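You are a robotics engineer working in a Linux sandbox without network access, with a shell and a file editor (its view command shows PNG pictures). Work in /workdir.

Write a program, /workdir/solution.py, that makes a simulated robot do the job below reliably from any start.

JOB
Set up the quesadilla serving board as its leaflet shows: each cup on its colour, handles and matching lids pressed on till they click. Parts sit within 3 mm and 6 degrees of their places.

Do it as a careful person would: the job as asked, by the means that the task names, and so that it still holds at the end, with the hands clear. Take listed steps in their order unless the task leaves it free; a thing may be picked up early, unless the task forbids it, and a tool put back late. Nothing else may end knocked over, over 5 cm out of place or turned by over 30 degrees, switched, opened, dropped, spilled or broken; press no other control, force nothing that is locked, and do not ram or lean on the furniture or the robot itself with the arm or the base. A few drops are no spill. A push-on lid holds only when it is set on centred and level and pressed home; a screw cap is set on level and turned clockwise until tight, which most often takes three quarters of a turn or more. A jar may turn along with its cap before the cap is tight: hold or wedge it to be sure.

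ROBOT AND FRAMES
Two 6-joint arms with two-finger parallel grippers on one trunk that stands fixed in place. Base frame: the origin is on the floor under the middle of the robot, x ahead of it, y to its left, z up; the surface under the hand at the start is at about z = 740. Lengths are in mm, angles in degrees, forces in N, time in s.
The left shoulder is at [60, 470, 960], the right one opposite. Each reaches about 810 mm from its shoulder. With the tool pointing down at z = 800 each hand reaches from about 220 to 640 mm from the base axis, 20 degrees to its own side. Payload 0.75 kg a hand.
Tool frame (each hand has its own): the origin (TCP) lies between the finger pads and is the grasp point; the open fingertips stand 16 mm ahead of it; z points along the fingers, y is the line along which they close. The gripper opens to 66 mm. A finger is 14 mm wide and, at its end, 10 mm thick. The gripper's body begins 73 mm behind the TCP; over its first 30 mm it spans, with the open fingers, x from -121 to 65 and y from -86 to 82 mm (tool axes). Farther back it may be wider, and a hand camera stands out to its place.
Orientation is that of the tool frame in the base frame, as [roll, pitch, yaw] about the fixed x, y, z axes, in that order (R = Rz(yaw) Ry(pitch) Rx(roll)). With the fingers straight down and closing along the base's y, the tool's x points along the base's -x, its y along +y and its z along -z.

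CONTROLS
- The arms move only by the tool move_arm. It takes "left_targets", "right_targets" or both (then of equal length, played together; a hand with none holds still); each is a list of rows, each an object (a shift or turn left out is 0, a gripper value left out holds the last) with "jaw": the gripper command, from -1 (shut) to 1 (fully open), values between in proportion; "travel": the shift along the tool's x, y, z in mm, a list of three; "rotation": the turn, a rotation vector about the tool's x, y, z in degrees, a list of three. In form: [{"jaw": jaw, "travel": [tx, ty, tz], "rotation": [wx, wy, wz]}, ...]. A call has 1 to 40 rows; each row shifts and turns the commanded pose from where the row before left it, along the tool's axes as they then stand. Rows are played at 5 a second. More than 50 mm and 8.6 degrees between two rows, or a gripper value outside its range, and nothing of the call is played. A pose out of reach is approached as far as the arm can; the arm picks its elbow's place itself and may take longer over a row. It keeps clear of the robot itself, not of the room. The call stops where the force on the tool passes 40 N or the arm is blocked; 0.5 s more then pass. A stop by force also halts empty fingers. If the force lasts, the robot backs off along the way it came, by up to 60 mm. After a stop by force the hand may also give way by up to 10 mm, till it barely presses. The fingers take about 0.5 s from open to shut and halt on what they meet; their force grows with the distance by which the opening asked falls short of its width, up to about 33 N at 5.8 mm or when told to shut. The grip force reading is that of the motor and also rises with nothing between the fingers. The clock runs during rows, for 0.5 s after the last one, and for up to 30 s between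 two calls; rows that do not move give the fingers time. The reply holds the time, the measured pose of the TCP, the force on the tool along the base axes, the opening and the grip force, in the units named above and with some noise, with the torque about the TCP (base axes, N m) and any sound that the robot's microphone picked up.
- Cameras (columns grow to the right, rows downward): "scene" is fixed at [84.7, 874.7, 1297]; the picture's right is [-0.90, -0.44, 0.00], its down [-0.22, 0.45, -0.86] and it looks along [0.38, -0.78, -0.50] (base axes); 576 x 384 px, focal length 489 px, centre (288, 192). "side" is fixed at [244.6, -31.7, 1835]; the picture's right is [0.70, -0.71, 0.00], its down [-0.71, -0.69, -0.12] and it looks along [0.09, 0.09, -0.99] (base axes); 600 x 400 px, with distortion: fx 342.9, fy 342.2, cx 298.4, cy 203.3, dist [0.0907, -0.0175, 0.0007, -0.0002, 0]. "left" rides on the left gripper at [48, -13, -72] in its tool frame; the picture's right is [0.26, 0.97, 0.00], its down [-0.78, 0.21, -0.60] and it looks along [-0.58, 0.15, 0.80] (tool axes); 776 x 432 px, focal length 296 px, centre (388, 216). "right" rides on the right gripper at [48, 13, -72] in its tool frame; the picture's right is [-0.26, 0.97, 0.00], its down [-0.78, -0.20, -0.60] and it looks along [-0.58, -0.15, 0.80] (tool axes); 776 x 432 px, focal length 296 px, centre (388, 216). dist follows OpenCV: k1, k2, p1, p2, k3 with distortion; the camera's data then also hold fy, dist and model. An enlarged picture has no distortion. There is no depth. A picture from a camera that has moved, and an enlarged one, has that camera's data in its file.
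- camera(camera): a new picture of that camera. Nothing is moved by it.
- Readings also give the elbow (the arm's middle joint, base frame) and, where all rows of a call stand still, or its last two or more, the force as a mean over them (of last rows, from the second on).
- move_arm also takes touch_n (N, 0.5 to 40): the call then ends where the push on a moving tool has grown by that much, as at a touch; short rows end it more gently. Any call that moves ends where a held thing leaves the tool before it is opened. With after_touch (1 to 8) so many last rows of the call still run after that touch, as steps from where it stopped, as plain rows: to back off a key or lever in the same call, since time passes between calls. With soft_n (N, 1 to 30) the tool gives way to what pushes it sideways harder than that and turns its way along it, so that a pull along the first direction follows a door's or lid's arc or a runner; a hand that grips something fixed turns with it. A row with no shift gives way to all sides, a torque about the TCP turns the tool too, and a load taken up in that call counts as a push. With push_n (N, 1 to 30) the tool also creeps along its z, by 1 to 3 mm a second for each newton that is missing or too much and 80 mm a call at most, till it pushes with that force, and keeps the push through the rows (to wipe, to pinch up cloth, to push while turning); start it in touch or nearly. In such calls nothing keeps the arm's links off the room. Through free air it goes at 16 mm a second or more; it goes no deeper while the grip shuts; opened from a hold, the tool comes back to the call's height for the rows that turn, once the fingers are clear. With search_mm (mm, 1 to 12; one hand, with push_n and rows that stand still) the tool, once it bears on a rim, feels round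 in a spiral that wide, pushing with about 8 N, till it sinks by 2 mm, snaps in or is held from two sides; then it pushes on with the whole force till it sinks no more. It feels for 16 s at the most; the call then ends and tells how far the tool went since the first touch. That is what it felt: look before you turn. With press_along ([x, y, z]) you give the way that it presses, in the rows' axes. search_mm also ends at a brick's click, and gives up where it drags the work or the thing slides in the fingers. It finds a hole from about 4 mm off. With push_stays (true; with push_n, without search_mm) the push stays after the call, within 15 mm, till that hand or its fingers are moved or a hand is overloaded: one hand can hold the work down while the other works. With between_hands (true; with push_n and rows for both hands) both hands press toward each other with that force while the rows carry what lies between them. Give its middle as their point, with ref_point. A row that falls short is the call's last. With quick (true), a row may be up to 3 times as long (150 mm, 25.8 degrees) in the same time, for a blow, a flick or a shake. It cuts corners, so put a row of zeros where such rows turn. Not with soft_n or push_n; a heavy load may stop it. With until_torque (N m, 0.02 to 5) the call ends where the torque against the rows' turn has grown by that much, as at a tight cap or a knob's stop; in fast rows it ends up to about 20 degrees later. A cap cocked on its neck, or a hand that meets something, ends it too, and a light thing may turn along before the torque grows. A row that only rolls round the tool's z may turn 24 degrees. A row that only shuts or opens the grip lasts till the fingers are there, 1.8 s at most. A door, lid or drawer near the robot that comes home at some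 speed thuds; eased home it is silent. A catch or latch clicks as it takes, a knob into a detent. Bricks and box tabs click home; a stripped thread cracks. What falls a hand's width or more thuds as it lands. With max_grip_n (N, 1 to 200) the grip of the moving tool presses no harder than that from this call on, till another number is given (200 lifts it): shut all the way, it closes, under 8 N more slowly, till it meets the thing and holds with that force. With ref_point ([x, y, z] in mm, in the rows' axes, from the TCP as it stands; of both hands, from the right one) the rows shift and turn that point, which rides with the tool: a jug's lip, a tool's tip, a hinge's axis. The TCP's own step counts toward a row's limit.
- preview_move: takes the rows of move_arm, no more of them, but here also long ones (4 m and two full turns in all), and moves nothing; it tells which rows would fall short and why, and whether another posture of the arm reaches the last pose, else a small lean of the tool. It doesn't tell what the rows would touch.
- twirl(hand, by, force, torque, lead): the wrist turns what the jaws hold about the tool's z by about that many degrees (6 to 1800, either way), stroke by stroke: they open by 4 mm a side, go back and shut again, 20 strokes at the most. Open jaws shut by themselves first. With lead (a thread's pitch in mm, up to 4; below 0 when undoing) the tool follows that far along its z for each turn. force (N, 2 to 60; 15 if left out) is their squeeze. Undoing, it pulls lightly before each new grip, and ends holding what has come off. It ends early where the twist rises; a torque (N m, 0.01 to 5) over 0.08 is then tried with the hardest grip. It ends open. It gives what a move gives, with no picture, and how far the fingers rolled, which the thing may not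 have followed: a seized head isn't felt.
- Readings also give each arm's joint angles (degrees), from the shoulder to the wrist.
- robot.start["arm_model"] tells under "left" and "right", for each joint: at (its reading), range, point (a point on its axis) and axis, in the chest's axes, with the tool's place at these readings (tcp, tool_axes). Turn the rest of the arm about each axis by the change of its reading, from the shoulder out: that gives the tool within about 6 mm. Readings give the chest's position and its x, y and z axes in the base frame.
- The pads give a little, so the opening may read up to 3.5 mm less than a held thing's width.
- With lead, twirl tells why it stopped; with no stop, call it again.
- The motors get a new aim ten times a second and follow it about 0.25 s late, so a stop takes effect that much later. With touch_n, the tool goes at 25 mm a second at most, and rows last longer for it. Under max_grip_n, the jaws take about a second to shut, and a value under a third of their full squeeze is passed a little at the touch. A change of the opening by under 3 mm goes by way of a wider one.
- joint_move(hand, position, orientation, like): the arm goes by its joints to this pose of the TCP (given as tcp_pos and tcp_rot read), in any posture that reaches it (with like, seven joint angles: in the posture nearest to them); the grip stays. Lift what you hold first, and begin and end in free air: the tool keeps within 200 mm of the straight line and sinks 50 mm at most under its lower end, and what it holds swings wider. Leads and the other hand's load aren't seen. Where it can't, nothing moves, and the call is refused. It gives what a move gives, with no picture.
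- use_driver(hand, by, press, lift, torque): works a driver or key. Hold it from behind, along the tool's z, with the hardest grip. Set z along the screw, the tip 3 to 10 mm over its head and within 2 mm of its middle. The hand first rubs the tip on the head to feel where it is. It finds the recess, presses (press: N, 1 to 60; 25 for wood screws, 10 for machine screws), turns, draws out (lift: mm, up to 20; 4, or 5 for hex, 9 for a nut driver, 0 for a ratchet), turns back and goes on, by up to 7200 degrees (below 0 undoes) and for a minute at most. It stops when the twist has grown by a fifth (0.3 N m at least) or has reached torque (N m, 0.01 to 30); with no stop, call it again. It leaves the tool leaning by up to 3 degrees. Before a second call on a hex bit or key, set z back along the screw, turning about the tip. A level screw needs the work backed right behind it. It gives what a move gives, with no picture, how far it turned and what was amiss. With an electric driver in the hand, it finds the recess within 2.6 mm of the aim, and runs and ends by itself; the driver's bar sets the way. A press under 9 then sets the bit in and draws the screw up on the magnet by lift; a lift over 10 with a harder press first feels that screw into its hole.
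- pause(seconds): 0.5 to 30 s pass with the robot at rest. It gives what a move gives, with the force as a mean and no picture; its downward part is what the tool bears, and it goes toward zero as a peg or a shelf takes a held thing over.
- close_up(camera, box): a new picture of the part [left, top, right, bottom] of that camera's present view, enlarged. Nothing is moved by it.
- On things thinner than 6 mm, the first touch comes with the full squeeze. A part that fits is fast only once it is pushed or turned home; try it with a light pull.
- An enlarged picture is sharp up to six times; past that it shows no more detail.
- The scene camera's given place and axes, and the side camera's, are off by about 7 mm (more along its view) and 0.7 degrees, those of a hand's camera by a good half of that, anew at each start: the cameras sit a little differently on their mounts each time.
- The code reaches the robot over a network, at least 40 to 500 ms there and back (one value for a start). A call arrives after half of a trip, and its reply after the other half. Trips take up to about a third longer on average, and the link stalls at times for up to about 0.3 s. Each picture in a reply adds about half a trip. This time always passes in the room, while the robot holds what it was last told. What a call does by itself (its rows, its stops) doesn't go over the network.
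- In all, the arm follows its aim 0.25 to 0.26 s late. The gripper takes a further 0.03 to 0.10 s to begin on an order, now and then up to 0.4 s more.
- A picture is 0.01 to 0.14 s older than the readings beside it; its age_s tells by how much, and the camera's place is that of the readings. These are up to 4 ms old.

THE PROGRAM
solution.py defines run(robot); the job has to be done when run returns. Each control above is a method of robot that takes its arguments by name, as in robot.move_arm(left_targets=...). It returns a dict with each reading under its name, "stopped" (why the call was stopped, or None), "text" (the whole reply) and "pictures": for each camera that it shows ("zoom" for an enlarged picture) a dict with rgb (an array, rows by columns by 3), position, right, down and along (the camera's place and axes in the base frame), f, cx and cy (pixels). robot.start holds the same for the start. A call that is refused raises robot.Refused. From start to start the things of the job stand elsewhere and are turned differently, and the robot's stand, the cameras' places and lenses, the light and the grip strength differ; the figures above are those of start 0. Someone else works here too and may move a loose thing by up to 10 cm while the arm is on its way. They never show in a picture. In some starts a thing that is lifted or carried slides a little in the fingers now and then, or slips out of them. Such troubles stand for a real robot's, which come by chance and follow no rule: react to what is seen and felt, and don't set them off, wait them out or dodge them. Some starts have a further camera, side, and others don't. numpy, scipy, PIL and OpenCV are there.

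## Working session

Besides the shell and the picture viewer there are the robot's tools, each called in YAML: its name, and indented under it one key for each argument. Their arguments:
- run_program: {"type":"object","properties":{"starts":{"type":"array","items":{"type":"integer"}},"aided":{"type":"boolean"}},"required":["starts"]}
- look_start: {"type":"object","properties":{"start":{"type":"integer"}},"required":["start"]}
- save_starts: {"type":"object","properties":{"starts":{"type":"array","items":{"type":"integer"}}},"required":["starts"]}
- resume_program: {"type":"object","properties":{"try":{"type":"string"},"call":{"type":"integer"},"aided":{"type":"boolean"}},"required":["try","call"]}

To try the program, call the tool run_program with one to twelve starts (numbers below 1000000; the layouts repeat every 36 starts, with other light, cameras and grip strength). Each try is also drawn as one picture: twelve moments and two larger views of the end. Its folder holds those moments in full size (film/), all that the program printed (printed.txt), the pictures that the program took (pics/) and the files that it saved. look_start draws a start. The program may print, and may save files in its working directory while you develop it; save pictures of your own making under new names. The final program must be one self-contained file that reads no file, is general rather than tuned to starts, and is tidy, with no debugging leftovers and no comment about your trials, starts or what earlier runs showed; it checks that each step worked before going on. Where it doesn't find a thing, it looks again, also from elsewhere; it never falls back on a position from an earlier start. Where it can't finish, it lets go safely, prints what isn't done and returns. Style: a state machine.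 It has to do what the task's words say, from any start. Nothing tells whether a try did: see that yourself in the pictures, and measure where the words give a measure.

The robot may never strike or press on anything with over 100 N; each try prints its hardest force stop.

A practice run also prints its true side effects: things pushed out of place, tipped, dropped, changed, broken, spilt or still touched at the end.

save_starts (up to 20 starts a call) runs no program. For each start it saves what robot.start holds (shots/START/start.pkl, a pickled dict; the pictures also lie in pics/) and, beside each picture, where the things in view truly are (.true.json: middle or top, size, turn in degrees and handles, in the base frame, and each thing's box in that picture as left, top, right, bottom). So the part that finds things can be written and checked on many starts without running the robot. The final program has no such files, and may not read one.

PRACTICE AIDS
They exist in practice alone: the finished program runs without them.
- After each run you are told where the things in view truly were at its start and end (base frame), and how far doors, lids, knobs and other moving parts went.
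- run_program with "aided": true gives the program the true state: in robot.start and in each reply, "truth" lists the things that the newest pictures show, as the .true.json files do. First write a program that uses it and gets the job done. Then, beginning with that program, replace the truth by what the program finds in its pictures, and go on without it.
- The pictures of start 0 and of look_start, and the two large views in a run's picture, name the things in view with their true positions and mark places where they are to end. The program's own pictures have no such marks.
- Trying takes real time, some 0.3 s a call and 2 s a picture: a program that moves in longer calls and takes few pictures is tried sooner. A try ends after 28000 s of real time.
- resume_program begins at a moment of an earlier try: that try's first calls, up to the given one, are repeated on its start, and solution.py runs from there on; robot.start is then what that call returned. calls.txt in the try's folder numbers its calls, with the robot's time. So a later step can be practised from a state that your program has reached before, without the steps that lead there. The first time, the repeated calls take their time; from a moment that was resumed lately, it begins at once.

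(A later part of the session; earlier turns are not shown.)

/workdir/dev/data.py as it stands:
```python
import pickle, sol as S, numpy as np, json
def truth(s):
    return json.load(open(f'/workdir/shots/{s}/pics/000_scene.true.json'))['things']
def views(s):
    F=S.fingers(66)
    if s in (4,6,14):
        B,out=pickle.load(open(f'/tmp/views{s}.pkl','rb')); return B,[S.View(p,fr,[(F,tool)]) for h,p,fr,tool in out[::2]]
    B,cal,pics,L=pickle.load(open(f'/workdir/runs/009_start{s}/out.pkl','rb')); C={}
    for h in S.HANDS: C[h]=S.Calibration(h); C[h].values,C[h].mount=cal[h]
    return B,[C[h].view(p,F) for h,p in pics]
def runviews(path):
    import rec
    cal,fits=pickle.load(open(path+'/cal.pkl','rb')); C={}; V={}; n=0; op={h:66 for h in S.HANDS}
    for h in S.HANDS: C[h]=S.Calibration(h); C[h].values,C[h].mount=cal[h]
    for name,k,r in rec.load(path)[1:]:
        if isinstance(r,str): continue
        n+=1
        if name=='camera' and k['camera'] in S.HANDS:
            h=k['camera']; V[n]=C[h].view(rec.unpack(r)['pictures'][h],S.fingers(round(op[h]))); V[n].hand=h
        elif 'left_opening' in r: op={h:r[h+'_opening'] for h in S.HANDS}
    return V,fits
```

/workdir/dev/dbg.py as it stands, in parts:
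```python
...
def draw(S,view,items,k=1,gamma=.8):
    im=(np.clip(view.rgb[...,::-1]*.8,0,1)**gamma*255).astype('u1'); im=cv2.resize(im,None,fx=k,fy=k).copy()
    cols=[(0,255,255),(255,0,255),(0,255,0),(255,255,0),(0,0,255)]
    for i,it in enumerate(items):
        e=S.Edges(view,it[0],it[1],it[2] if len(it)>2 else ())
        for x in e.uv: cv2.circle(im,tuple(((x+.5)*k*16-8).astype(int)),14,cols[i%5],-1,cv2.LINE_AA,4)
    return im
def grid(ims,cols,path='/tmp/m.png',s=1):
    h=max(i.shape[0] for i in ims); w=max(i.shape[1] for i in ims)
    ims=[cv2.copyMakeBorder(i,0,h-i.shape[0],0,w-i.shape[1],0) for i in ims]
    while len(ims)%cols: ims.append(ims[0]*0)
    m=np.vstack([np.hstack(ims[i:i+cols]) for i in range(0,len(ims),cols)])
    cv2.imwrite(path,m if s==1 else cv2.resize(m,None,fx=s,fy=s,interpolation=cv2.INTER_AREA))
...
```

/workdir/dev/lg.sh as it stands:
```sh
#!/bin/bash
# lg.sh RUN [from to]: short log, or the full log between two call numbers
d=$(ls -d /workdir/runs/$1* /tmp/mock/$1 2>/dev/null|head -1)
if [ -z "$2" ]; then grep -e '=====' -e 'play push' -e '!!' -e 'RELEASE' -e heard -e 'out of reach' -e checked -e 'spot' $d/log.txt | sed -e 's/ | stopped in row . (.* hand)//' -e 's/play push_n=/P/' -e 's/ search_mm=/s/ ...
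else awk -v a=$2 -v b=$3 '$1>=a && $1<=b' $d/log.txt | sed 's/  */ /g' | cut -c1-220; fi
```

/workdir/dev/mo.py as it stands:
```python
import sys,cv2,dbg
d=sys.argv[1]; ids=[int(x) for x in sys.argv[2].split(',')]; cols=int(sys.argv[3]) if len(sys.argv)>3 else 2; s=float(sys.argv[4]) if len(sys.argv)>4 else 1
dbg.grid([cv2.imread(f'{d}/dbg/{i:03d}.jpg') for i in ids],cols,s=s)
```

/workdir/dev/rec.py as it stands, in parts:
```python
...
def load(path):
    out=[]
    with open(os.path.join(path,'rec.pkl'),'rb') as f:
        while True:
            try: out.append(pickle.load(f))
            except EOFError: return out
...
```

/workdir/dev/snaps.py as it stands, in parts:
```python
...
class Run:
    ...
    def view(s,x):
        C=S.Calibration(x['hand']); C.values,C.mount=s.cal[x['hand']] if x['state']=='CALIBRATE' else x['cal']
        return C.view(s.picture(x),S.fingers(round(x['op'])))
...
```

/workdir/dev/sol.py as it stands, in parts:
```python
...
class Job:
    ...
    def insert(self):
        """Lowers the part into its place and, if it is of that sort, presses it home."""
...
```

View /tmp/m.png

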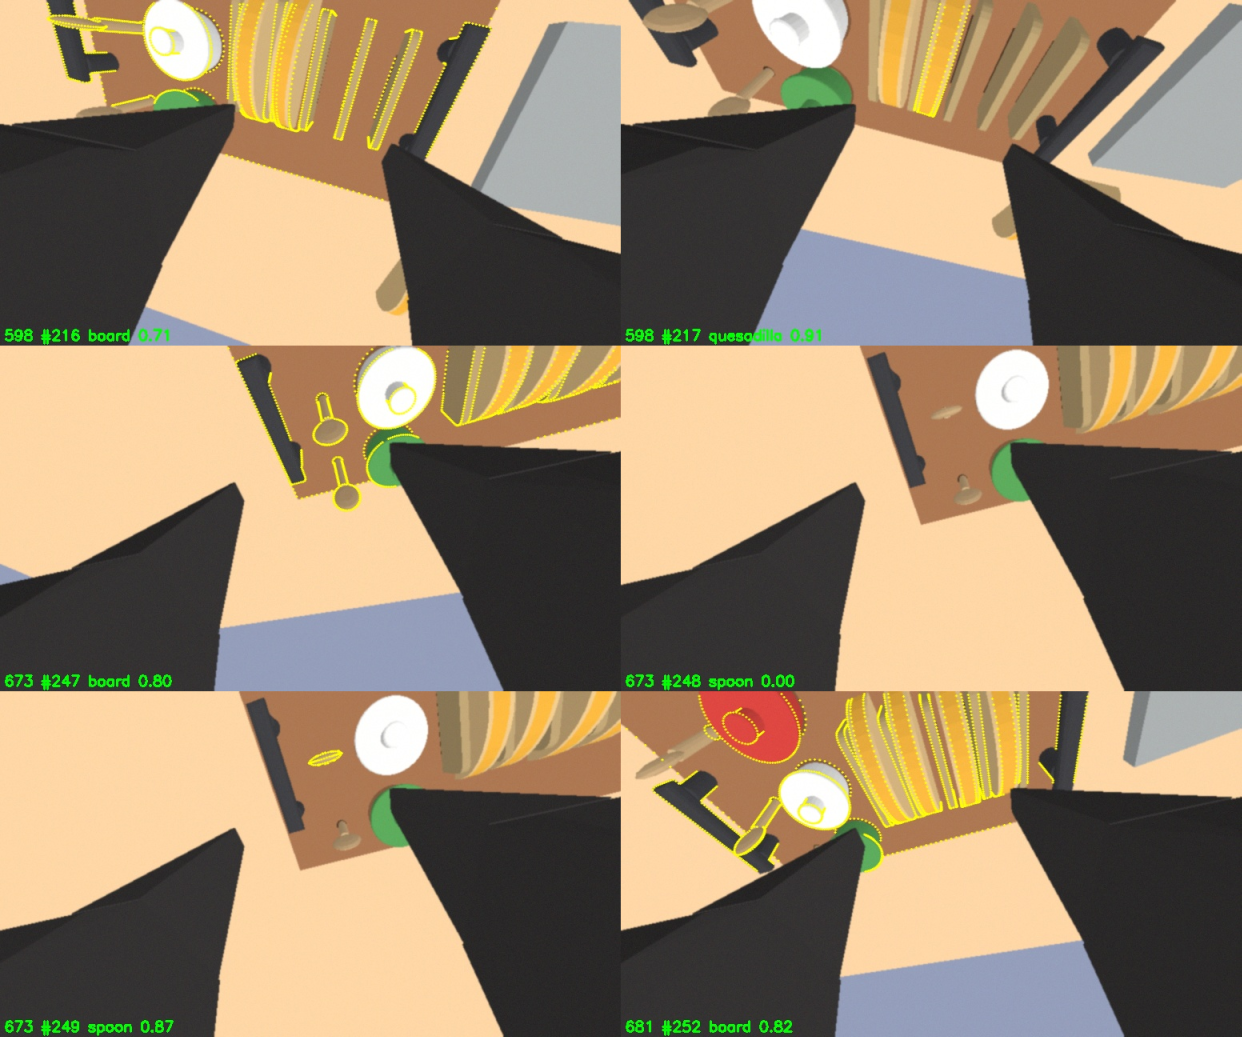

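```bash
cd /workdir/dev; python mo.py /workdir/runs/017_start5 145,146,148,149,152,155 2 1
```

```text
(no output)
```

View /tmp/m.png

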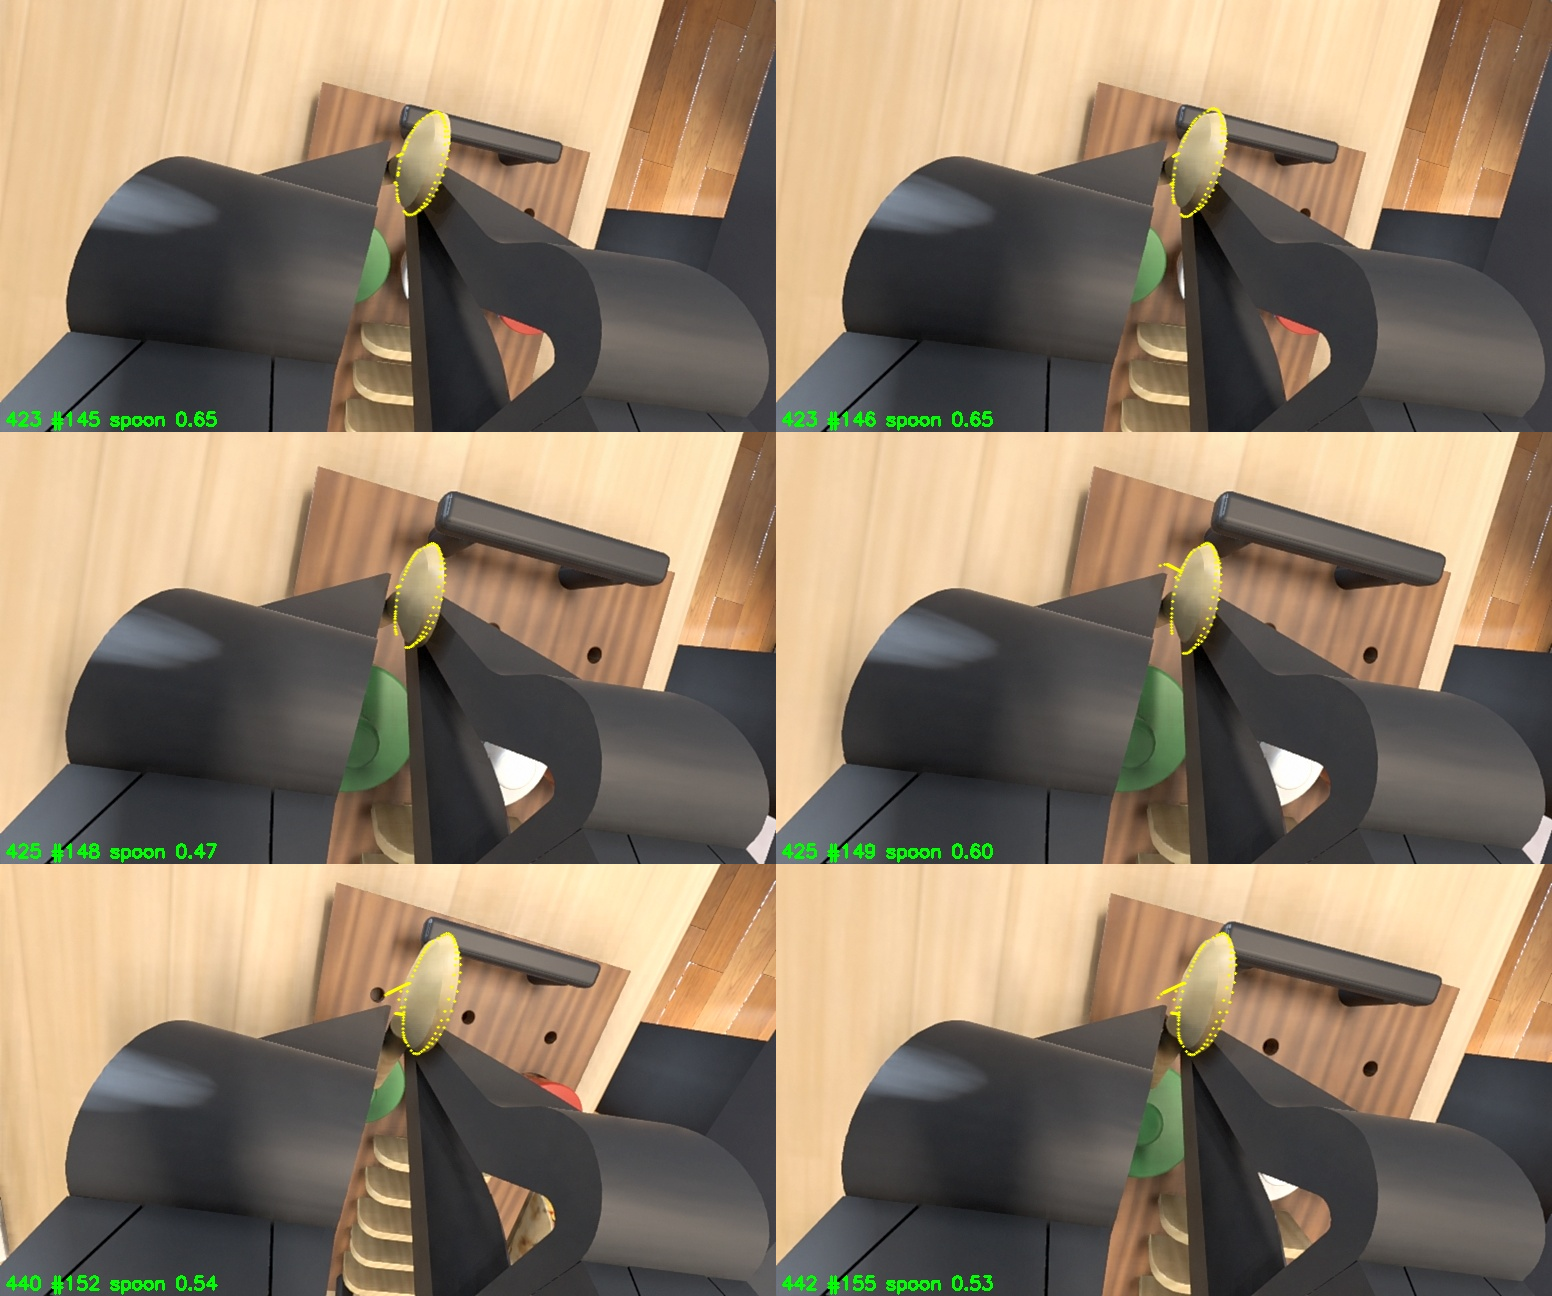

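```bash
cd /workdir/dev; grep -h "fit .* spoon" ../runs/017_start5/log.txt | cut -c1-130 | tail -n 18; for r in ../runs/0*/log.txt; do echo $r; grep -e "pop" -e snap $r | sed 's/  */ /g' | cut -c1-150 | grep -B1 -A1 pop; done; cat rec.py
```

```text
442 fit 155 spoon sup 0.53 seen 53 share 0.82 d [-0.3 -0.4  0.6  0.4  0.4  1.0] at [464.8 -32.3 796.4]
457 fit 157 spoon sup 0.31 seen 60 share 0.88 d [-1.7 -0.5  1.8 -1.4  2.3 -0.6] at [464.5 -25.1 841.7]
457 fit 158 spoon sup 0.39 seen 59 share 0.71 d [  7.2   0.6 -12.1   1.0 -14.1  -0.2] at [463.5 -16.3 827.8]
459 fit 160 spoon sup 0.40 seen 61 share 0.86 d [-1.6 -1.1  2.1 -1.9  2.3 -0.4] at [463.6 -22.5 775.1]
459 fit 161 spoon sup 0.27 seen 50 share 0.61 d [  8.3   0.4 -12.1   0.8 -14.2  -0.1] at [462.1 -12.7 760.8]
476 fit 165 spoon sup 0.34 seen 133 share 0.80 d [-0.0 -0.1 -0.2  3.1 -2.7 -0.5] at [462.7 -23.3 749.6]
547 fit 186 spoon sup 0.70 seen 29 share 0.33 d [ 0.0 -0.2 -0.4  0.3  0.7  0.3] at [460.8 -23.5 830.2]
547 fit 187 spoon sup 0.68 seen 30 share 0.39 d [-5.6 -0.3 -1.3 -0.0  5.3  0.3] at [461.1 -29.1 829.3]
549 fit 189 spoon sup 0.72 seen 30 share 0.33 d [-0.2 -0.2 -0.3  0.2  0.2  0.3] at [464.0 -24.4 777.3]
549 fit 190 spoon sup 0.72 seen 30 share 0.33 d [-3.4 -0.3 -1.1 -0.0  2.8  0.4] at [464.1 -27.6 776.4]
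562 fit 194 spoon sup 0.63 seen 122 share 0.81 d [-0.2  0.4  0.3  0.5  0.7 -0.7] at [462.3 -23.7 750.4]
574 fit 197 spoon sup 0.60 seen 60 share 0.53 d [ 0.1  0.0  0.5 -0.2 -0.4 -0.2] at [399.1 -23.0 839.2]
574 fit 198 spoon sup 0.66 seen 61 share 0.52 d [-1.3 -0.3  4.2 -0.2 -0.4 -0.2] at [398.7 -21.7 842.9]
576 fit 200 spoon sup 0.67 seen 57 share 0.51 d [ 0.4 -0.1  0.2 -0.3 -0.5 -0.2] at [397.5 -25.7 775.0]
576 fit 201 spoon sup 0.82 seen 56 share 0.46 d [ 0.3  0.1  0.3  0.0  2.7 -0.0] at [397.7 -25.6 775.2]
592 fit 205 spoon sup 0.62 seen 142 share 0.76 d [ 0.0  0.1 -0.2  0.8 -0.0 -1.1] at [399.9 -25.5 750.2]
830 fit 264 spoon sup 0.62 seen 106 share 0.75 d [ 0.0 -0.1 -0.0 -0.1 -0.1 -0.8] at [399.9 -25.7 750.4]
830 fit 265 spoon sup 0.69 seen 159 share 0.79 d [-0.1  0.2  0.0  0.6 -0.2 -0.1] at [462.2 -24.2 750.9]
../runs/010_start9/log.txt
../runs/012_start9/log.txt
../runs/013_start9/log.txt
../runs/015_start2/log.txt
89 play push_n=14 search_mm=3.0 [ 379.6 -235.4 805.9] op 12.6 grip 32.5 F [-3.2 -0.2 0.7] the right went: [-1.1, 0.0, -1.4] | heard: snap | stopped in
247 move l 3 [376.1 15.0 794.5] err [-2.7 3.9 -5.8] 0.8 Fz -3.2 op 12.6 heard: pop
342 play push_n=14 search_mm=3.0 [ 314.8 -149.5 811.9] op 16.5 grip 32.8 F [-1.8 -0.9 4.2] the right went: [-0.1, 0.4, -1.0] | heard: snap | stopped i
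../runs/016_start15/log.txt
../runs/017_start5/log.txt
400 play push_n=14 search_mm=3.0 [461.4 27.7 811.9] op 16.4 grip 23.7 F [-2.1 -1.1 2.6] the right went: [0.5, 0.0, -1.2] | heard: snap | stopped in ro
450 play push_n=7 search_mm=3.5 [460.5 -12.3 803.2] op 6.8 grip 24.0 F [-0.1 -1.2 -0.4] the left went: [0.3, -3.1, -5.7] | heard: pop | stopped in row
491 play max_grip_n=200 [402.2 -63.1 806.9] op 13.2 grip 24.1 F [2.5 3.6 3.8] heard: pop
528 play push_n=20 [468.4 21.4 813.3] op 16.2 grip 23.9 F [-10.0 9.2 21.0] heard: snap
"dev only: record every call and reply; replay them offline"
import pickle, numpy as np, cv2, os, time
class Recorder:
    def __init__(s,robot):
        s._r=robot; s.start=robot.start; s.Refused=robot.Refused; s.n=0; s.f=open('rec.pkl','wb'); pickle.dump(('start',{},robot.start),s.f); s.t=0
    def __getattr__(s,name):
        fn=getattr(s._r,name)
        def call(**k):
            t=time.time()
            try: r=fn(**k)
            except s.Refused as e:
                pickle.dump((name,k,str(e)),s.f); s.f.flush(); raise
            s.n+=1; s.t+=time.time()-t
            q=dict(r)
            if r.get('pictures'): q['pictures']={c:{**p,'rgb':cv2.imencode('.png',p['rgb'],[cv2.IMWRITE_PNG_COMPRESSION,1])[1]} for c,p in r['pictures'].items()}
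            pickle.dump((name,k,q),s.f); s.f.flush(); return r
        return call
def load(path):
    out=[]
    with open(os.path.join(path,'rec.pkl'),'rb') as f:
        while True:
            try: out.append(pickle.load(f))
            except EOFError: return out
def unpack(r):
    if isinstance(r,dict) and r.get('pictures'):
        r=dict(r); r['pictures']={c:{**p,'rgb':p['rgb'] if p['rgb'].ndim==3 else cv2.imdecode(p['rgb'],1)} for c,p in r['pictures'].items()}
    return r
class End(BaseException): pass
class Replay:
    class Refused(Exception): pass
    def __init__(s,path,stop=10**9):
        s.log=load(path); s.start=s.log[0][2]; s.n=0; s.i=0; s.stop=stop
    def __getattr__(s,name):
        def call(**k):
            s.i+=1
            if s.i>=len(s.log) or s.n>=s.stop: raise End('end of record')
            nm,kk,r=s.log[s.i]
            if nm!=name or set(kk)!=set(k): raise End(f'diverged at {s.n+1}: {name} {list(k)} vs {nm} {list(kk)}')
            if isinstance(r,str): raise s.Refused(r)
            s.n+=1; return unpack(r)
        return call
```

```bash
cd /workdir/dev; python - <<'EOF'
import rec
for run,ns in (('017_start5',(450,491,492,528)),('015_start2',(247,))):
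    L=rec.load('/workdir/runs/'+run)
    for n in ns:
        print(run,n,L[n][0],[l for l in L[n][2]['text'].split('\n') if not l.startswith(('left_','right_','chest'))])
EOF
bash lg.sh 017 480 533 | cut -c1-150; python mo.py /workdir/runs/017_start5 186,189,200,201,194,165 2 1
```

```text
017_start5 450 move_arm ['time_s: 792.0', "left joints allow a turn about the tool's z of: [300.0, -40.0]", 'the left tool went since the first touch: [0.3, -3.1, -5.7]', 'heard: pop', 'stopped in row 3 (left hand): it sank and bears again, or is held from two sides; the commanded pose is now the measured one']
017_start5 491 move_arm ['time_s: 862.6', "right joints allow a turn about the tool's z of: [120.0, -220.0]", 'heard: pop']
017_start5 492 move_arm ['time_s: 864.8', "right joints allow a turn about the tool's z of: [120.0, -220.0]"]
017_start5 528 move_arm ['time_s: 919.7', "left joints allow a turn about the tool's z of: [160.0, -180.0]", 'heard: snap']
015_start2 247 move_arm ['time_s: 527.9', "left joints allow a turn about the tool's z of: [230.0, -110.0]", 'heard: pop']
480 spot spoon 
480 ===== handle from [401.0 -63.0 763.9] to [143.0 0.0] right cost 0.0 lean 0 open 32
481 move l 16 [ 340.0 500.0 1030.0] err [-0.3 -0.1 -0.0] 0.3 Fz 0.3 op 65.4 
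482 move r 1 [ 337.6 -498.5 1033.8] err [-0.6 0.5 2.7] 0.6 Fz -2.9 op 65.9 
484 move r 15 [404.2 -62.9 875.9] err [-2.4 1.2 -2.1] 0.4 Fz -1.4 op 65.9 
485 fit 166 board sup 0.66 seen 181 share 0.31 d [ 0.2 -2.0 0.5 -0.1 0.1 0.2] at [394.9 79.9 764.5]
485 fit 167 handle sup 0.86 seen 103 share 0.85 d [-0.4 0.0 0.0 -0.0 -0.0 0.0] at [398.9 -63.2 764.4]
486 move r 3 [402.3 -63.2 838.4] err [1.3 0.0 0.7] 0.2 Fz 2.3 op 65.9 
487 fit 168 board sup 0.66 seen 133 share 0.24 d [-0.2 -0.2 0.2 -0.1 0.1 -0.0] at [394.7 80.1 764.2]
487 fit 169 handle sup 0.79 seen 103 share 0.84 d [-0.0 -0.0 0.0 0.0 -0.0 -0.1] at [398.7 -63.0 764.1]
487 -- GRASP
488 move r 4 [402.1 -63.0 826.1] err [ 1.9 -0.5 0.5] 0.4 Fz 1.6 op 31.8 
489 move r 3 [402.0 -63.0 811.1] err [-0.2 -0.2 -0.6] 0.3 Fz 2.4 op 31.8 
490 move r 2 [402.0 -63.0 806.1] err [ 0.2 -0.2 1.2] 0.3 Fz 2.0 op 31.8 
491 play max_grip_n=200 [402.2 -63.1 806.9] op 13.2 grip 24.1 F [2.5 3.6 3.8] heard: pop
492 play push_n=20 [402.8 -62.4 806.4] op 13.3 grip 24.6 F [-10.1 -11.4 21.4] 
492 -- RELEASE height -0.9 off [0.8 1.1]
493 play max_grip_n=200.0 [405.8 -59.7 800.7] op 25.2 grip 0.0 F [-2.9 -3.5 1.6] 
494 move r 3 [405.8 -59.7 808.7] err [ 1.7 2.2 -10.1] 0.7 Fz -2.8 op 25.2 
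495 move r 4 [405.8 -59.7 832.7] err [ 1.9 0.5 -9.2] 1.1 Fz -2.5 op 25.2 
496 move r 4 [404.9 -60.9 870.7] err [ -0.2 -2.3 -10.9] 0.9 Fz -3.6 op 65.8 
496 -- CHECK
497 fit 170 board sup 0.67 seen 159 share 0.28 d [ 0.2 0.3 0.6 -0.1 0.1 0.1] at [394.9 79.9 764.6]
497 fit 171 handle sup 0.84 seen 100 share 0.84 d [ 0.6 -0.1 0.1 0.0 -0.0 -0.2] at [399.7 -63.3 764.7]
497 checked handle [ 0.5 -0.2 0.3 -0.0 -0.0 0.1] ok
497 ===== white lid from [397.0 26.1 784.6] to [54.0 0.0] left cost 0.2 lean 8 open 34
498 move r 1 [404.9 -62.8 864.2] err [ 2.8 1.8 -6.1] 1.2 Fz -0.3 op 65.8 
500 move r 15 [ 340.0 -500.0 1030.0] err [-1.4 0.3 -3.1] 0.1 Fz -4.4 op 65.8 
501 move l 1 [ 337.4 501.0 1031.0] err [-1.4 1.1 2.7] 0.2 Fz -2.3 op 65.4 
503 move l 16 [393.5 29.3 882.5] err [-1.0 -0.4 -0.8] 0.1 Fz -0.5 op 65.4 
504 fit 172 board sup 0.58 seen 295 share 0.46 d [-0.2 1.8 -0.1 -0.0 -0.1 -0.2] at [396.7 80.2 763.9]
504 fit 173 white lid sup 0.89 seen 76 share 0.79 d [-0.0 0.2 0.0 0.0 0.0 0.0] at [398.4 26.5 784.1]
505 move l 3 [398.0 26.9 844.3] err [ 0.4 -0.5 0.9] 0.2 Fz 1.4 op 65.4 
506 fit 174 board sup 0.59 seen 270 share 0.42 d [-0.3 -0.1 0.2 -0.0 -0.0 0.0] at [396.7 80.5 764.2]
506 fit 175 white lid sup 0.93 seen 79 share 0.82 d [-0.1 0.1 0.0 0.0 0.0 0.0] at [398.2 26.8 784.3]
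506 -- GRASP
507 move l 4 [398.9 26.2 832.6] err [0.2 0.4 0.2] 0.2 Fz 3.5 op 33.4 
508 move l 3 [399.7 25.4 817.7] err [0.9 0.8 0.2] 0.3 Fz 1.9 op 33.4 
509 move l 3 [399.7 25.4 812.7] err [-0.4 0.6 -2.0] 0.3 Fz 1.8 op 33.4 
510 play max_grip_n=200 [399.4 26.1 810.5] op 16.2 grip 23.9 F [ 1.9 -1.0 2.1] 
511 play push_n=20 [403.9 21.1 811.4] op 16.2 grip 23.9 F [-3.6 6.1 22.4] 
511 -- RELEASE height 0.7 off [ 5.8 -4.2]
512 play max_grip_n=200.0 [405.2 19.9 809.9] op 26.7 grip 0.4 F [0.1 0.2 8.1] 
513 move l 3 [405.2 19.9 817.9] err [-1.1 0.0 -6.7] 0.4 Fz -0.6 op 26.6 
514 move l 4 [405.2 19.9 841.9] err [ -1.5 1.4 -15.9] 1.1 Fz -3.9 op 26.6 
515 move l 4 [399.0 26.3 879.1] err [ -1.2 0.1 -14.0] 0.8 Fz -1.7 op 66.2 
515 -- CHECK
516 fit 176 board sup 0.58 seen 260 share 0.40 d [ 0.4 -0.0 0.2 -0.1 -0.1 -0.0] at [396.6 80.1 764.2]
516 fit 177 white lid sup 0.92 seen 68 share 0.71 d [ 0.0 -0.4 0.1 0.0 0.0 0.0] at [398.0 25.0 784.5]
516 checked white lid [ 1.2 -0.2 0.7 0.0 0.0 150.0] ok
516 ===== green lid from [461.4 27.6 783.6] to [54.0 63.0] left cost 0.5 lean 16 open 34
517 move l 1 [397.7 26.3 865.1] err [-0.4 0.4 -3.2] 0.1 Fz 0.5 op 66.2 
519 move l 6 [454.7 38.9 880.2] err [-1.3 0.9 -0.9] 0.3 Fz -0.4 op 66.2 
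520 fit 178 board sup 0.52 seen 143 share 0.21 d [ 0.1 -0.1 0.0 -0.1 0.0 0.1] at [396.5 80.0 764.0]
520 fit 179 green lid sup 0.52 seen 89 share 0.90 d [ 3.6 1.8 -0.0 0.0 0.0 0.0] at [462.6 31.5 783.3]
521 move l 3 [460.5 35.1 843.2] err [ 0.4 0.3 -0.6] 0.2 Fz 1.3 op 66.2 
522 fit 180 board sup 0.63 seen 134 share 0.21 d [-0.1 0.1 -0.1 -0.0 0.0 -0.1] at [396.6 80.2 763.9]
522 fit 181 green lid sup 0.49 seen 89 share 0.90 d [ 0.4 -0.4 0.0 0.0 0.0 0.0] at [463.2 31.6 783.2]
522 -- GRASP
523 move l 3 [462.4 32.9 831.5] err [ 1.0 -1.5 0.5] 0.1 Fz 1.6 op 34.0 
524 move l 3 [463.6 31.0 816.8] err [0.1 0.3 0.2] 0.2 Fz 3.0 op 34.0 
525 move l 3 [463.6 31.0 811.8] err [ 0.5 -0.7 3.1] 0.2 Fz 5.0 op 34.0 
526 move l 2 [463.6 31.0 811.8] err [-0.2 -1.2 1.9] 0.4 Fz 4.7 op 33.8 
527 play max_grip_n=200 [462.8 30.1 813.5] op 16.2 grip 23.7 F [-5.5 4.7 -0.1] 
528 play push_n=20 [468.4 21.4 813.3] op 16.2 grip 23.9 F [-10.0 9.2 21.0] heard: snap
528 -- RELEASE height -0.4 off [ 7.5 -5.9]
529 play max_grip_n=200.0 [469.6 20.9 810.4] op 27.9 grip 1.7 F [-4.1 4.1 8.9] 
530 move l 3 [469.6 20.9 818.4] err [-0.1 -0.1 -7.7] 0.2 Fz 2.0 op 27.8 
531 move l 4 [469.6 20.9 842.4] err [ -2.7 2.7 -23.4] 1.8 Fz -4.3 op 27.4 
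532 move l 4 [460.9 34.8 877.6] err [ 0.1 2.4 -22.9] 1.9 Fz -2.1 op 65.9 
532 -- CHECK
533 fit 182 board sup 0.63 seen 133 share 0.20 d [ 0.2 0.8 0.1 -0.1 0.1 -0.2] at [397.4 80.0 764.1]
533 fit 183 green lid sup 0.85 seen 100 share 1.00 d [ 0.1 -0.3 0.4 0.0 0.0 0.0] at [461.6 26.9 783.8]
533 checked green lid [ 0.6 0.0 0.3 -0.0 -0.0 135.0] ok
533 ===== spoon from [346.8 300.4 744.6] to [105.0 63.0] left cost 2.4 lean 24 open 21
```

View /tmp/m.png

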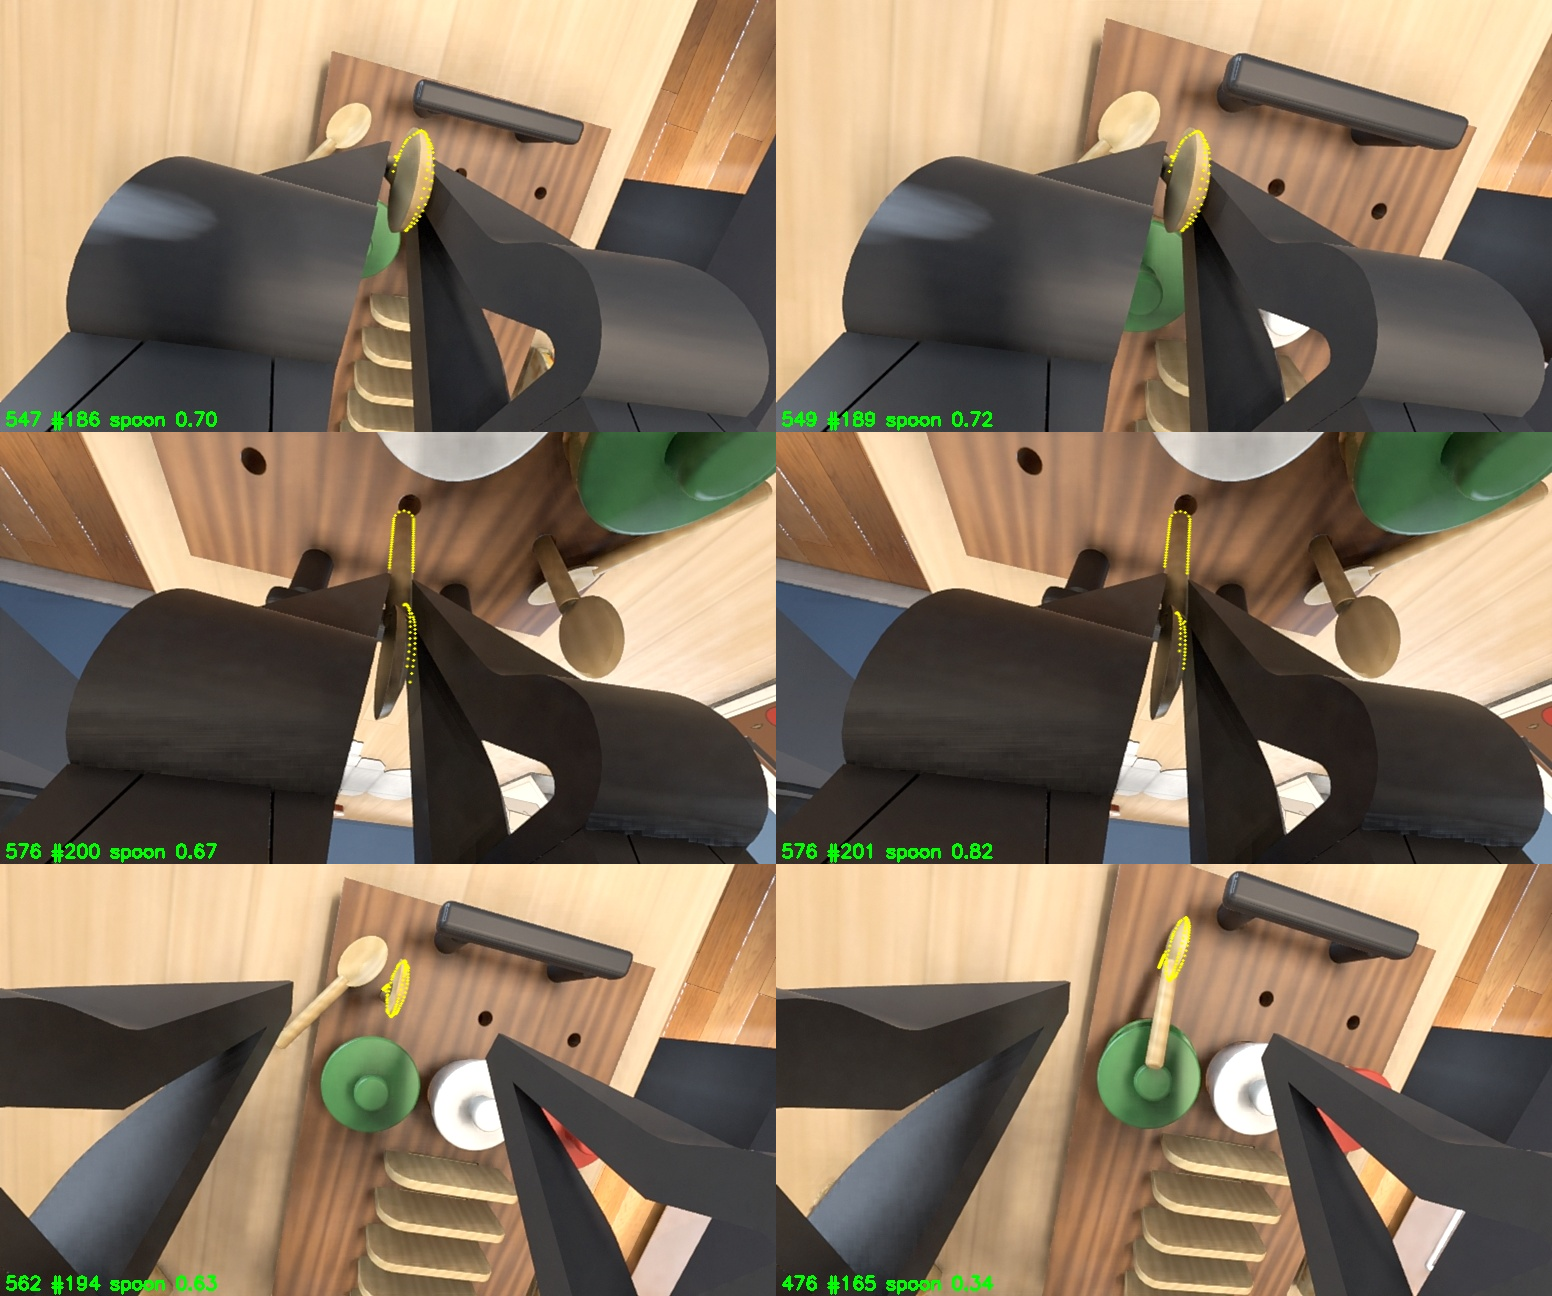

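```bash
cd /workdir/dev; cat snaps.py dbg.py; python - <<'EOF'
import data
for t in data.truth(5):
    if 'ques' in t['name'] or 'spoon' in t['name'] or 'divi' in t['name']: print(t)
EOF
bash lg.sh 017 710 767 | grep -v "^[0-9]* --" | cut -c1-140
```

```text
"views of a run with the things as believed then"
import pickle, rec, sol as S, numpy as np
KINDS={k.title:k for k in [S.BOARD,S.RACK,S.HANDLE,S.DIVIDER,S.SPOON,S.QUESADILLA,*S.CUPS.values(),*S.LIDS.values()]}
class Run:
        s.snaps=[]
        with open(path+'/snaps.pkl','rb') as f:
            try:
                while True: s.snaps.append(pickle.load(f))
            except EOFError: pass
        s.calls=[c for c in rec.load(path) if not isinstance(c[2],str)]; s.by={x['n']:x for x in s.snaps}
        s.cal={x['hand']:x['cal'] for x in s.snaps}
    def picture(s,x): return rec.unpack(s.calls[x['n']][2])['pictures'][x['hand']]
    def view(s,x):
        C=S.Calibration(x['hand']); C.values,C.mount=s.cal[x['hand']] if x['state']=='CALIBRATE' else x['cal']
        return C.view(s.picture(x),S.fingers(round(x['op'])))
    def world(s,x):
        W=S.World(); allt=[W.board,W.rack]+W.parts
        for t,(name,T,c) in zip(allt,x['things']):
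            t.carrier=t.local=None
            if T is not None: t.put(T,{'board':W.board,'rack':W.rack}.get(c))
            t.where=c
        return W,allt
import numpy as np, cv2
def draw(S,view,items,k=1,gamma=.8):
    im=(np.clip(view.rgb[...,::-1]*.8,0,1)**gamma*255).astype('u1'); im=cv2.resize(im,None,fx=k,fy=k).copy()
    cols=[(0,255,255),(255,0,255),(0,255,0),(255,255,0),(0,0,255)]
    for i,it in enumerate(items):
        e=S.Edges(view,it[0],it[1],it[2] if len(it)>2 else ())
        for x in e.uv: cv2.circle(im,tuple(((x+.5)*k*16-8).astype(int)),14,cols[i%5],-1,cv2.LINE_AA,4)
    return im
def grid(ims,cols,path='/tmp/m.png',s=1):
    h=max(i.shape[0] for i in ims); w=max(i.shape[1] for i in ims)
    ims=[cv2.copyMakeBorder(i,0,h-i.shape[0],0,w-i.shape[1],0) for i in ims]
    while len(ims)%cols: ims.append(ims[0]*0)
    m=np.vstack([np.hstack(ims[i:i+cols]) for i in range(0,len(ims),cols)])
    cv2.imwrite(path,m if s==1 else cv2.resize(m,None,fx=s,fy=s,interpolation=cv2.INTER_AREA))
def agree(S,view,shape,T,blockers=(),k=1):
    from fitdim import measure
    im=draw(S,view,[],k); e=S.Edges(view,shape,T,blockers); f,w=measure(e,3,1.0); a=w/np.maximum(e.weight,1e-6)/(1+(f/1.35)**2)**2
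    for x,q,ww in zip(e.uv,a,e.weight):
        if ww>.15: cv2.circle(im,tuple(((x+.5)*k*16-8).astype(int)),int(12+14*ww),(0,255,0) if q>.6 else (0,255,255) if q>.25 else (255,0,255),-1,cv2.LINE_AA,4)
    return im
{'name': 'divider', 'centre': [425.0, 416.0, 769.0], 'size': [6.0, 84.0, 46.0], 'yaw': -86.0, 'tilt': 0, 'foot_top_z': [746.0, 792.0], 'box': [221, 283, 265, 304]}
{'name': 'divider', 'centre': [428.0, 386.0, 769.0], 'size': [6.0, 84.0, 46.0], 'yaw': -86.0, 'tilt': 0, 'foot_top_z': [746.0, 792.0], 'box': [227, 274, 270, 295]}
{'name': 'divider', 'centre': [430.0, 356.0, 769.0], 'size': [6.0, 84.0, 46.0], 'yaw': -86.0, 'tilt': 0, 'foot_top_z': [746.0, 792.0], 'box': [232, 266, 274, 286]}
{'name': 'divider', 'centre': [432.0, 326.0, 769.0], 'size': [6.0, 84.0, 46.0], 'yaw': -86.0, 'tilt': 0, 'foot_top_z': [746.0, 792.0], 'box': [236, 258, 277, 278]}
{'name': 'divider', 'centre': [434.0, 296.0, 769.0], 'size': [6.0, 84.0, 46.0], 'yaw': -86.0, 'tilt': 0, 'foot_top_z': [746.0, 792.0], 'box': [241, 251, 281, 270]}
{'name': 'dip spoon', 'centre': [346.0, 400.0, 786.0], 'size': [23.0, 8.0, 84.0], 'yaw': -86.0, 'tilt': 0, 'foot_top_z': [744.0, 828.0], 'box': [284, 270, 289, 305]}
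{'name': 'dip spoon', 'centre': [350.0, 350.0, 786.0], 'size': [23.0, 8.0, 84.0], 'yaw': -86.0, 'tilt': 0, 'foot_top_z': [744.0, 828.0], 'box': [290, 256, 295, 290]}
{'name': 'dip spoon', 'centre': [354.0, 300.0, 786.0], 'size': [23.0, 8.0, 84.0], 'yaw': -86.0, 'tilt': 0, 'foot_top_z': [744.0, 828.0], 'box': [296, 244, 300, 276]}
{'name': 'toasted quesadilla', 'centre': [550.0, 386.0, 770.0], 'size': [15.0, 103.0, 52.0], 'yaw': -90.0, 'tilt': 0, 'foot_top_z': [744.0, 795.0], 'box': [166, 263, 216, 293]}
{'name': 'toasted quesadilla', 'centre': [608.0, 196.0, 766.0], 'size': [15.0, 103.0, 52.0], 'yaw': 35.0, 'tilt': 0, 'foot_top_z': [740.0, 791.0], 'box': [199, 219, 212, 240]}
{'name': 'toasted quesadilla', 'centre': [263.0, 160.0, 766.0], 'size': [15.0, 103.0, 52.0], 'yaw': 3.0, 'tilt': 0, 'foot_top_z': [740.0, 791.0], 'box': [347, 232, 361, 267]}
{'name': 'toasted quesadilla', 'centre': [550.0, 284.0, 770.0], 'size': [15.0, 103.0, 52.0], 'yaw': -90.0, 'tilt': 0, 'foot_top_z': [744.0, 795.0], 'box': [190, 239, 236, 267]}
710 spot spoon 
710 ===== quesadilla from [546.8 391.1 740.7] to [-10.5 0.0] left cost 0.8 lean 0 open 25
711 move l 11 [550.1 390.9 863.7] err [ 0.3 -1.5 -0.2] 0.2 Fz 2.4 op 65.5 
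712 fit 206 quesadilla sup 0.78 seen 153 share 0.78 d [-1.0 -0.4 1.1 0.0 0.0 -0.1] at [545.8 390.7 743.1]
713 move l 3 [549.1 390.7 828.1] err [ 0.0 -0.9 0.1] 0.1 Fz 2.1 op 65.5 
714 fit 207 quesadilla sup 0.69 seen 153 share 0.79 d [-0.3 0.3 1.3 0.0 0.0 -0.2] at [545.5 391.0 743.3]
715 move l 4 [548.8 391.0 816.3] err [-0.6 0.0 -0.1] 0.3 Fz 1.4 op 25.7 
716 move l 3 [548.8 391.0 801.3] err [0.3 1.3 0.4] 0.3 Fz 1.6 op 25.7 
717 move l 3 [548.8 391.0 796.3] err [ 0.6 0.6 -0.3] 0.2 Fz 2.2 op 25.7 
718 play max_grip_n=15 [550.5 391.9 797.3] op 13.5 grip 13.5 F [-5.4 1.2 0.2] 
719 move l 3 [550.5 391.9 805.3] err [-0.8 -0.4 -0.1] 0.1 Fz -4.0 op 13.5 
720 move l 5 [550.5 391.9 842.3] err [-0.2 -0.9 0.9] 0.1 Fz -4.3 op 13.5 
721 move l 16 [400.3 90.1 895.6] err [ 2.3 0.0 -1.4] 0.3 Fz 1.1 op 13.5 
722 fit 208 quesadilla sup 0.72 seen 106 share 0.54 d [-0.0 0.2 -0.5 0.4 -0.1 -0.9] at [399.0 90.1 840.9]
722 fit 209 quesadilla sup 0.73 seen 106 share 0.54 d [-0.1 0.3 -1.2 0.3 -1.0 -0.9] at [398.9 90.2 840.2]
722 fit 210 board sup 0.69 seen 400 share 0.58 d [-0.9 -0.0 0.8 0.1 0.0 -0.1] at [396.7 80.3 764.8]
723 move l 4 [400.3 91.1 863.0] err [-0.3 0.1 0.5] 0.4 Fz 1.7 op 13.5 
724 fit 211 quesadilla sup 0.75 seen 107 share 0.54 d [ 0.3 0.3 0.1 0.4 -0.4 -0.8] at [397.0 90.9 810.4]
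724 fit 212 quesadilla sup 0.76 seen 107 share 0.54 d [ 0.8 0.3 0.3 0.4 -2.1 -0.9] at [397.4 90.9 810.6]
724 fit 213 board sup 0.68 seen 361 share 0.51 d [-0.2 -0.1 0.9 0.0 0.0 -0.0] at [396.5 80.5 764.9]
725 move l 2 [400.2 91.2 858.0] err [ 0.2 0.5 -0.2] 0.4 Fz 0.3 op 13.5 
726 move l 2 [400.2 91.2 855.0] err [ 0.2 -0.4 -0.6] 0.3 Fz -0.4 op 13.5 
727 move l 6 [400.2 91.2 831.0] err [-0.2 0.3 0.4] 0.3 Fz 2.1 op 13.5 
728 fit 214 quesadilla sup 0.57 seen 110 share 0.56 d [ 1.6 0.5 -0.2 0.6 -1.1 -0.4] at [397.7 91.5 778.4]
728 fit 215 quesadilla sup 0.61 seen 116 share 0.59 d [ 5.3 0.7 -2.7 0.4 -3.3 -0.6] at [401.4 91.8 775.9]
728 fit 216 board sup 0.71 seen 250 share 0.36 d [-0.1 -0.2 1.0 -0.0 0.1 0.1] at [396.3 80.7 765.0]
729 move l 4 [399.5 91.2 822.3] err [-0.3 -0.5 -0.0] 0.2 Fz 0.1 op 13.5 
730 move l 2 [399.5 91.2 819.3] err [ 0.3 -1.0 0.4] 0.3 Fz 2.2 op 13.5 
731 move l 1 [399.5 91.2 819.3] err [ 0.4 -1.0 0.3] 0.3 Fz 1.2 op 13.5 
732 move l 1 [399.5 91.2 819.3] err [ 0.7 -0.7 -0.5] 0.3 Fz 0.8 op 13.5 
733 move l 1 [399.5 91.2 818.5] err [ 0.6 -0.5 -0.0] 0.3 Fz 0.6 op 13.5 
734 play max_grip_n=200.0 [401.1 89.7 819.2] op 20.8 grip 0.1 F [-2.7 3.9 -0.2] 
735 move l 3 [401.1 89.7 827.2] err [-0.1 0.3 3.9] 0.5 Fz -3.2 op 20.8 
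736 move l 4 [401.1 89.7 851.2] err [-0.5 2.1 1.6] 0.4 Fz -2.8 op 20.8 
737 move l 3 [402.1 90.5 889.2] err [-0.7 1.8 2.1] 0.3 Fz -2.7 op 65.7 
738 fit 217 board sup 0.61 seen 461 share 0.64 d [ 0.4 0.1 1.0 -0.0 0.1 -0.0] at [396.5 80.3 765.0]
739 move l 16 [409.7 62.3 877.5] err [-0.1 -0.4 1.9] 0.2 Fz -1.3 op 65.7 
740 fit 218 board sup 0.60 seen 449 share 0.62 d [ 0.6 0.2 0.3 -0.1 -0.0 0.0] at [396.7 79.7 764.3]
740 fit 219 quesadilla sup 0.72 seen 287 share 0.79 d [-1.8 -0.7 -0.3 0.4 0.0 0.4] at [394.6 89.5 764.0]
740 checked quesadilla [-1.8 -0.7 -0.3 0.4 0.0 0.4] ok
740 ===== quesadilla from [549.5 289.4 743.0] to [-39.5 0.0] left cost 0.4 lean 0 open 25
741 move l 17 [552.7 289.6 866.0] err [-0.1 1.4 2.2] 0.2 Fz 0.1 op 65.7 
742 fit 220 quesadilla sup 0.81 seen 149 share 0.76 d [-2.5 -0.6 0.8 0.0 0.0 -2.7] at [547.0 288.6 742.8]
743 move l 3 [550.3 288.6 827.8] err [-0.4 1.3 -0.6] 0.3 Fz 3.0 op 65.7 
744 fit 221 quesadilla sup 0.73 seen 153 share 0.79 d [-0.3 0.0 1.0 0.0 0.0 -0.1] at [546.8 288.7 743.0]
745 move l 3 [550.1 288.7 816.0] err [-0.3 -1.1 1.6] 0.4 Fz 1.7 op 25.3 
746 move l 3 [550.1 288.7 801.0] err [1.1 0.2 1.5] 0.3 Fz 1.8 op 25.3 
747 move l 3 [550.1 288.7 796.0] err [-0.3 0.6 0.1] 0.3 Fz 2.2 op 25.3 
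748 play max_grip_n=15 [550.9 288.5 797.4] op 13.2 grip 12.8 F [-2.3 1.0 0.6] 
749 move l 3 [550.9 288.5 805.4] err [-3.4 0.2 -4.5] 0.8 Fz -3.0 op 13.2 
750 move l 5 [550.9 288.5 842.4] err [ 1.9 -1.3 -1.4] 0.2 Fz -1.2 op 13.2 
751 move l 13 [398.7 119.3 895.9] err [ 2.0 0.9 -0.9] 0.2 Fz 1.3 op 13.2 
752 fit 222 quesadilla sup 0.73 seen 103 share 0.53 d [-0.5 0.4 -0.8 0.6 0.4 -0.7] at [397.3 120.5 841.4]
752 fit 223 quesadilla sup 0.75 seen 103 share 0.51 d [-0.7 0.5 -1.5 0.5 0.9 -0.6] at [397.1 120.6 840.6]
752 fit 224 board sup 0.66 seen 385 share 0.51 d [-0.5 -0.1 1.0 0.0 0.1 -0.0] at [396.6 80.2 765.0]
753 move l 4 [398.7 119.9 864.0] err [1.0 0.4 0.7] 0.3 Fz 2.9 op 13.2 
754 fit 225 quesadilla sup 0.74 seen 103 share 0.53 d [-0.1 0.5 -0.2 0.5 0.0 -0.6] at [396.6 120.1 809.9]
754 fit 226 quesadilla sup 0.73 seen 101 share 0.52 d [-3.0 0.7 -1.9 0.4 2.6 0.1] at [393.7 120.2 808.2]
754 fit 227 board sup 0.64 seen 320 share 0.42 d [-0.1 0.0 0.8 0.0 0.1 0.0] at [396.7 80.4 764.8]
755 move l 2 [398.8 119.9 859.0] err [-0.0 0.1 -0.5] 0.3 Fz 1.5 op 13.2 
756 move l 1 [398.8 119.9 856.0] err [-0.3 -0.0 0.8] 0.2 Fz 2.4 op 13.2 
757 move l 7 [398.8 119.9 832.0] err [ 1.2 -0.8 -0.3] 0.2 Fz 2.0 op 13.2 
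758 fit 228 quesadilla sup 0.72 seen 105 share 0.54 d [ 1.3 0.5 0.3 0.6 -1.0 -0.7] at [398.0 119.0 778.1]
758 fit 229 quesadilla sup 0.72 seen 105 share 0.53 d [ 2.0 0.5 0.6 0.6 -2.2 -0.8] at [398.7 119.0 778.4]
758 fit 230 board sup 0.66 seen 233 share 0.32 d [-0.0 -0.3 1.0 -0.0 0.1 -0.0] at [396.4 80.4 765.0]
759 move l 4 [398.2 120.0 822.9] err [-0.4 -0.2 -1.4] 0.3 Fz 1.3 op 13.2 
760 move l 1 [398.2 120.0 819.9] err [0.3 0.3 0.9] 0.4 Fz 2.4 op 13.2 
761 play max_grip_n=200.0 [399.0 120.5 820.7] op 20.8 grip 0.0 F [-2.2 1.9 0.9] 
762 move l 3 [399.0 120.5 828.7] err [ 0.3 -0.9 0.9] 0.3 Fz -3.3 op 20.8 
763 move l 4 [399.0 120.5 852.7] err [-0.4 0.1 0.9] 0.1 Fz -3.7 op 20.8 
764 move l 3 [399.3 121.2 890.7] err [-1.2 1.0 0.3] 0.3 Fz -3.4 op 65.9 
765 fit 231 board sup 0.64 seen 435 share 0.57 d [ 0.3 -0.1 1.0 -0.0 0.1 0.0] at [396.3 80.1 765.0]
766 move l 17 [408.9 91.0 877.6] err [-0.5 0.6 0.6] 0.2 Fz -0.6 op 65.9 
767 fit 232 board sup 0.59 seen 552 share 0.71 d [ 0.2 0.5 0.6 -0.0 -0.1 0.0] at [396.8 79.8 764.6]
767 fit 233 quesadilla sup 0.85 seen 292 share 0.80 d [-0.6 0.1 -0.1 0.3 -0.0 1.0] at [395.0 119.4 764.4]
767 checked quesadilla [-0.6 0.1 -0.1 0.3 0.0 1.0] ok
767 ===== quesadilla from [260.8 164.4 743.4] to [-68.5 0.0] left cost 1.0 lean 0 open 25
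```

```bash
cd /workdir/dev; cat > /tmp/q.py <<'EOF'
import sys; sys.path.insert(0,'/workdir/dev')
import cv2, dbg, numpy as np, sol as S
from snaps import Run
R=Run('/workdir/runs/017_start5'); ims=[]
for n,box in ((722,(280,0,560,260)),(728,(280,0,560,260)),(738,(280,0,560,260)),(740,(240,0,520,260)),(744,(280,0,560,260)),(834,(240,0,520,260))):
    x=R.by[n]; v=R.view(x); im=dbg.draw(S,v,[],1)
    ims.append(cv2.resize(im[box[1]:box[3],box[0]:box[2]],None,fx=2,fy=2,interpolation=cv2.INTER_CUBIC))
dbg.grid(ims,3)
EOF
python /tmp/q.py
```

```text
(no output)
```

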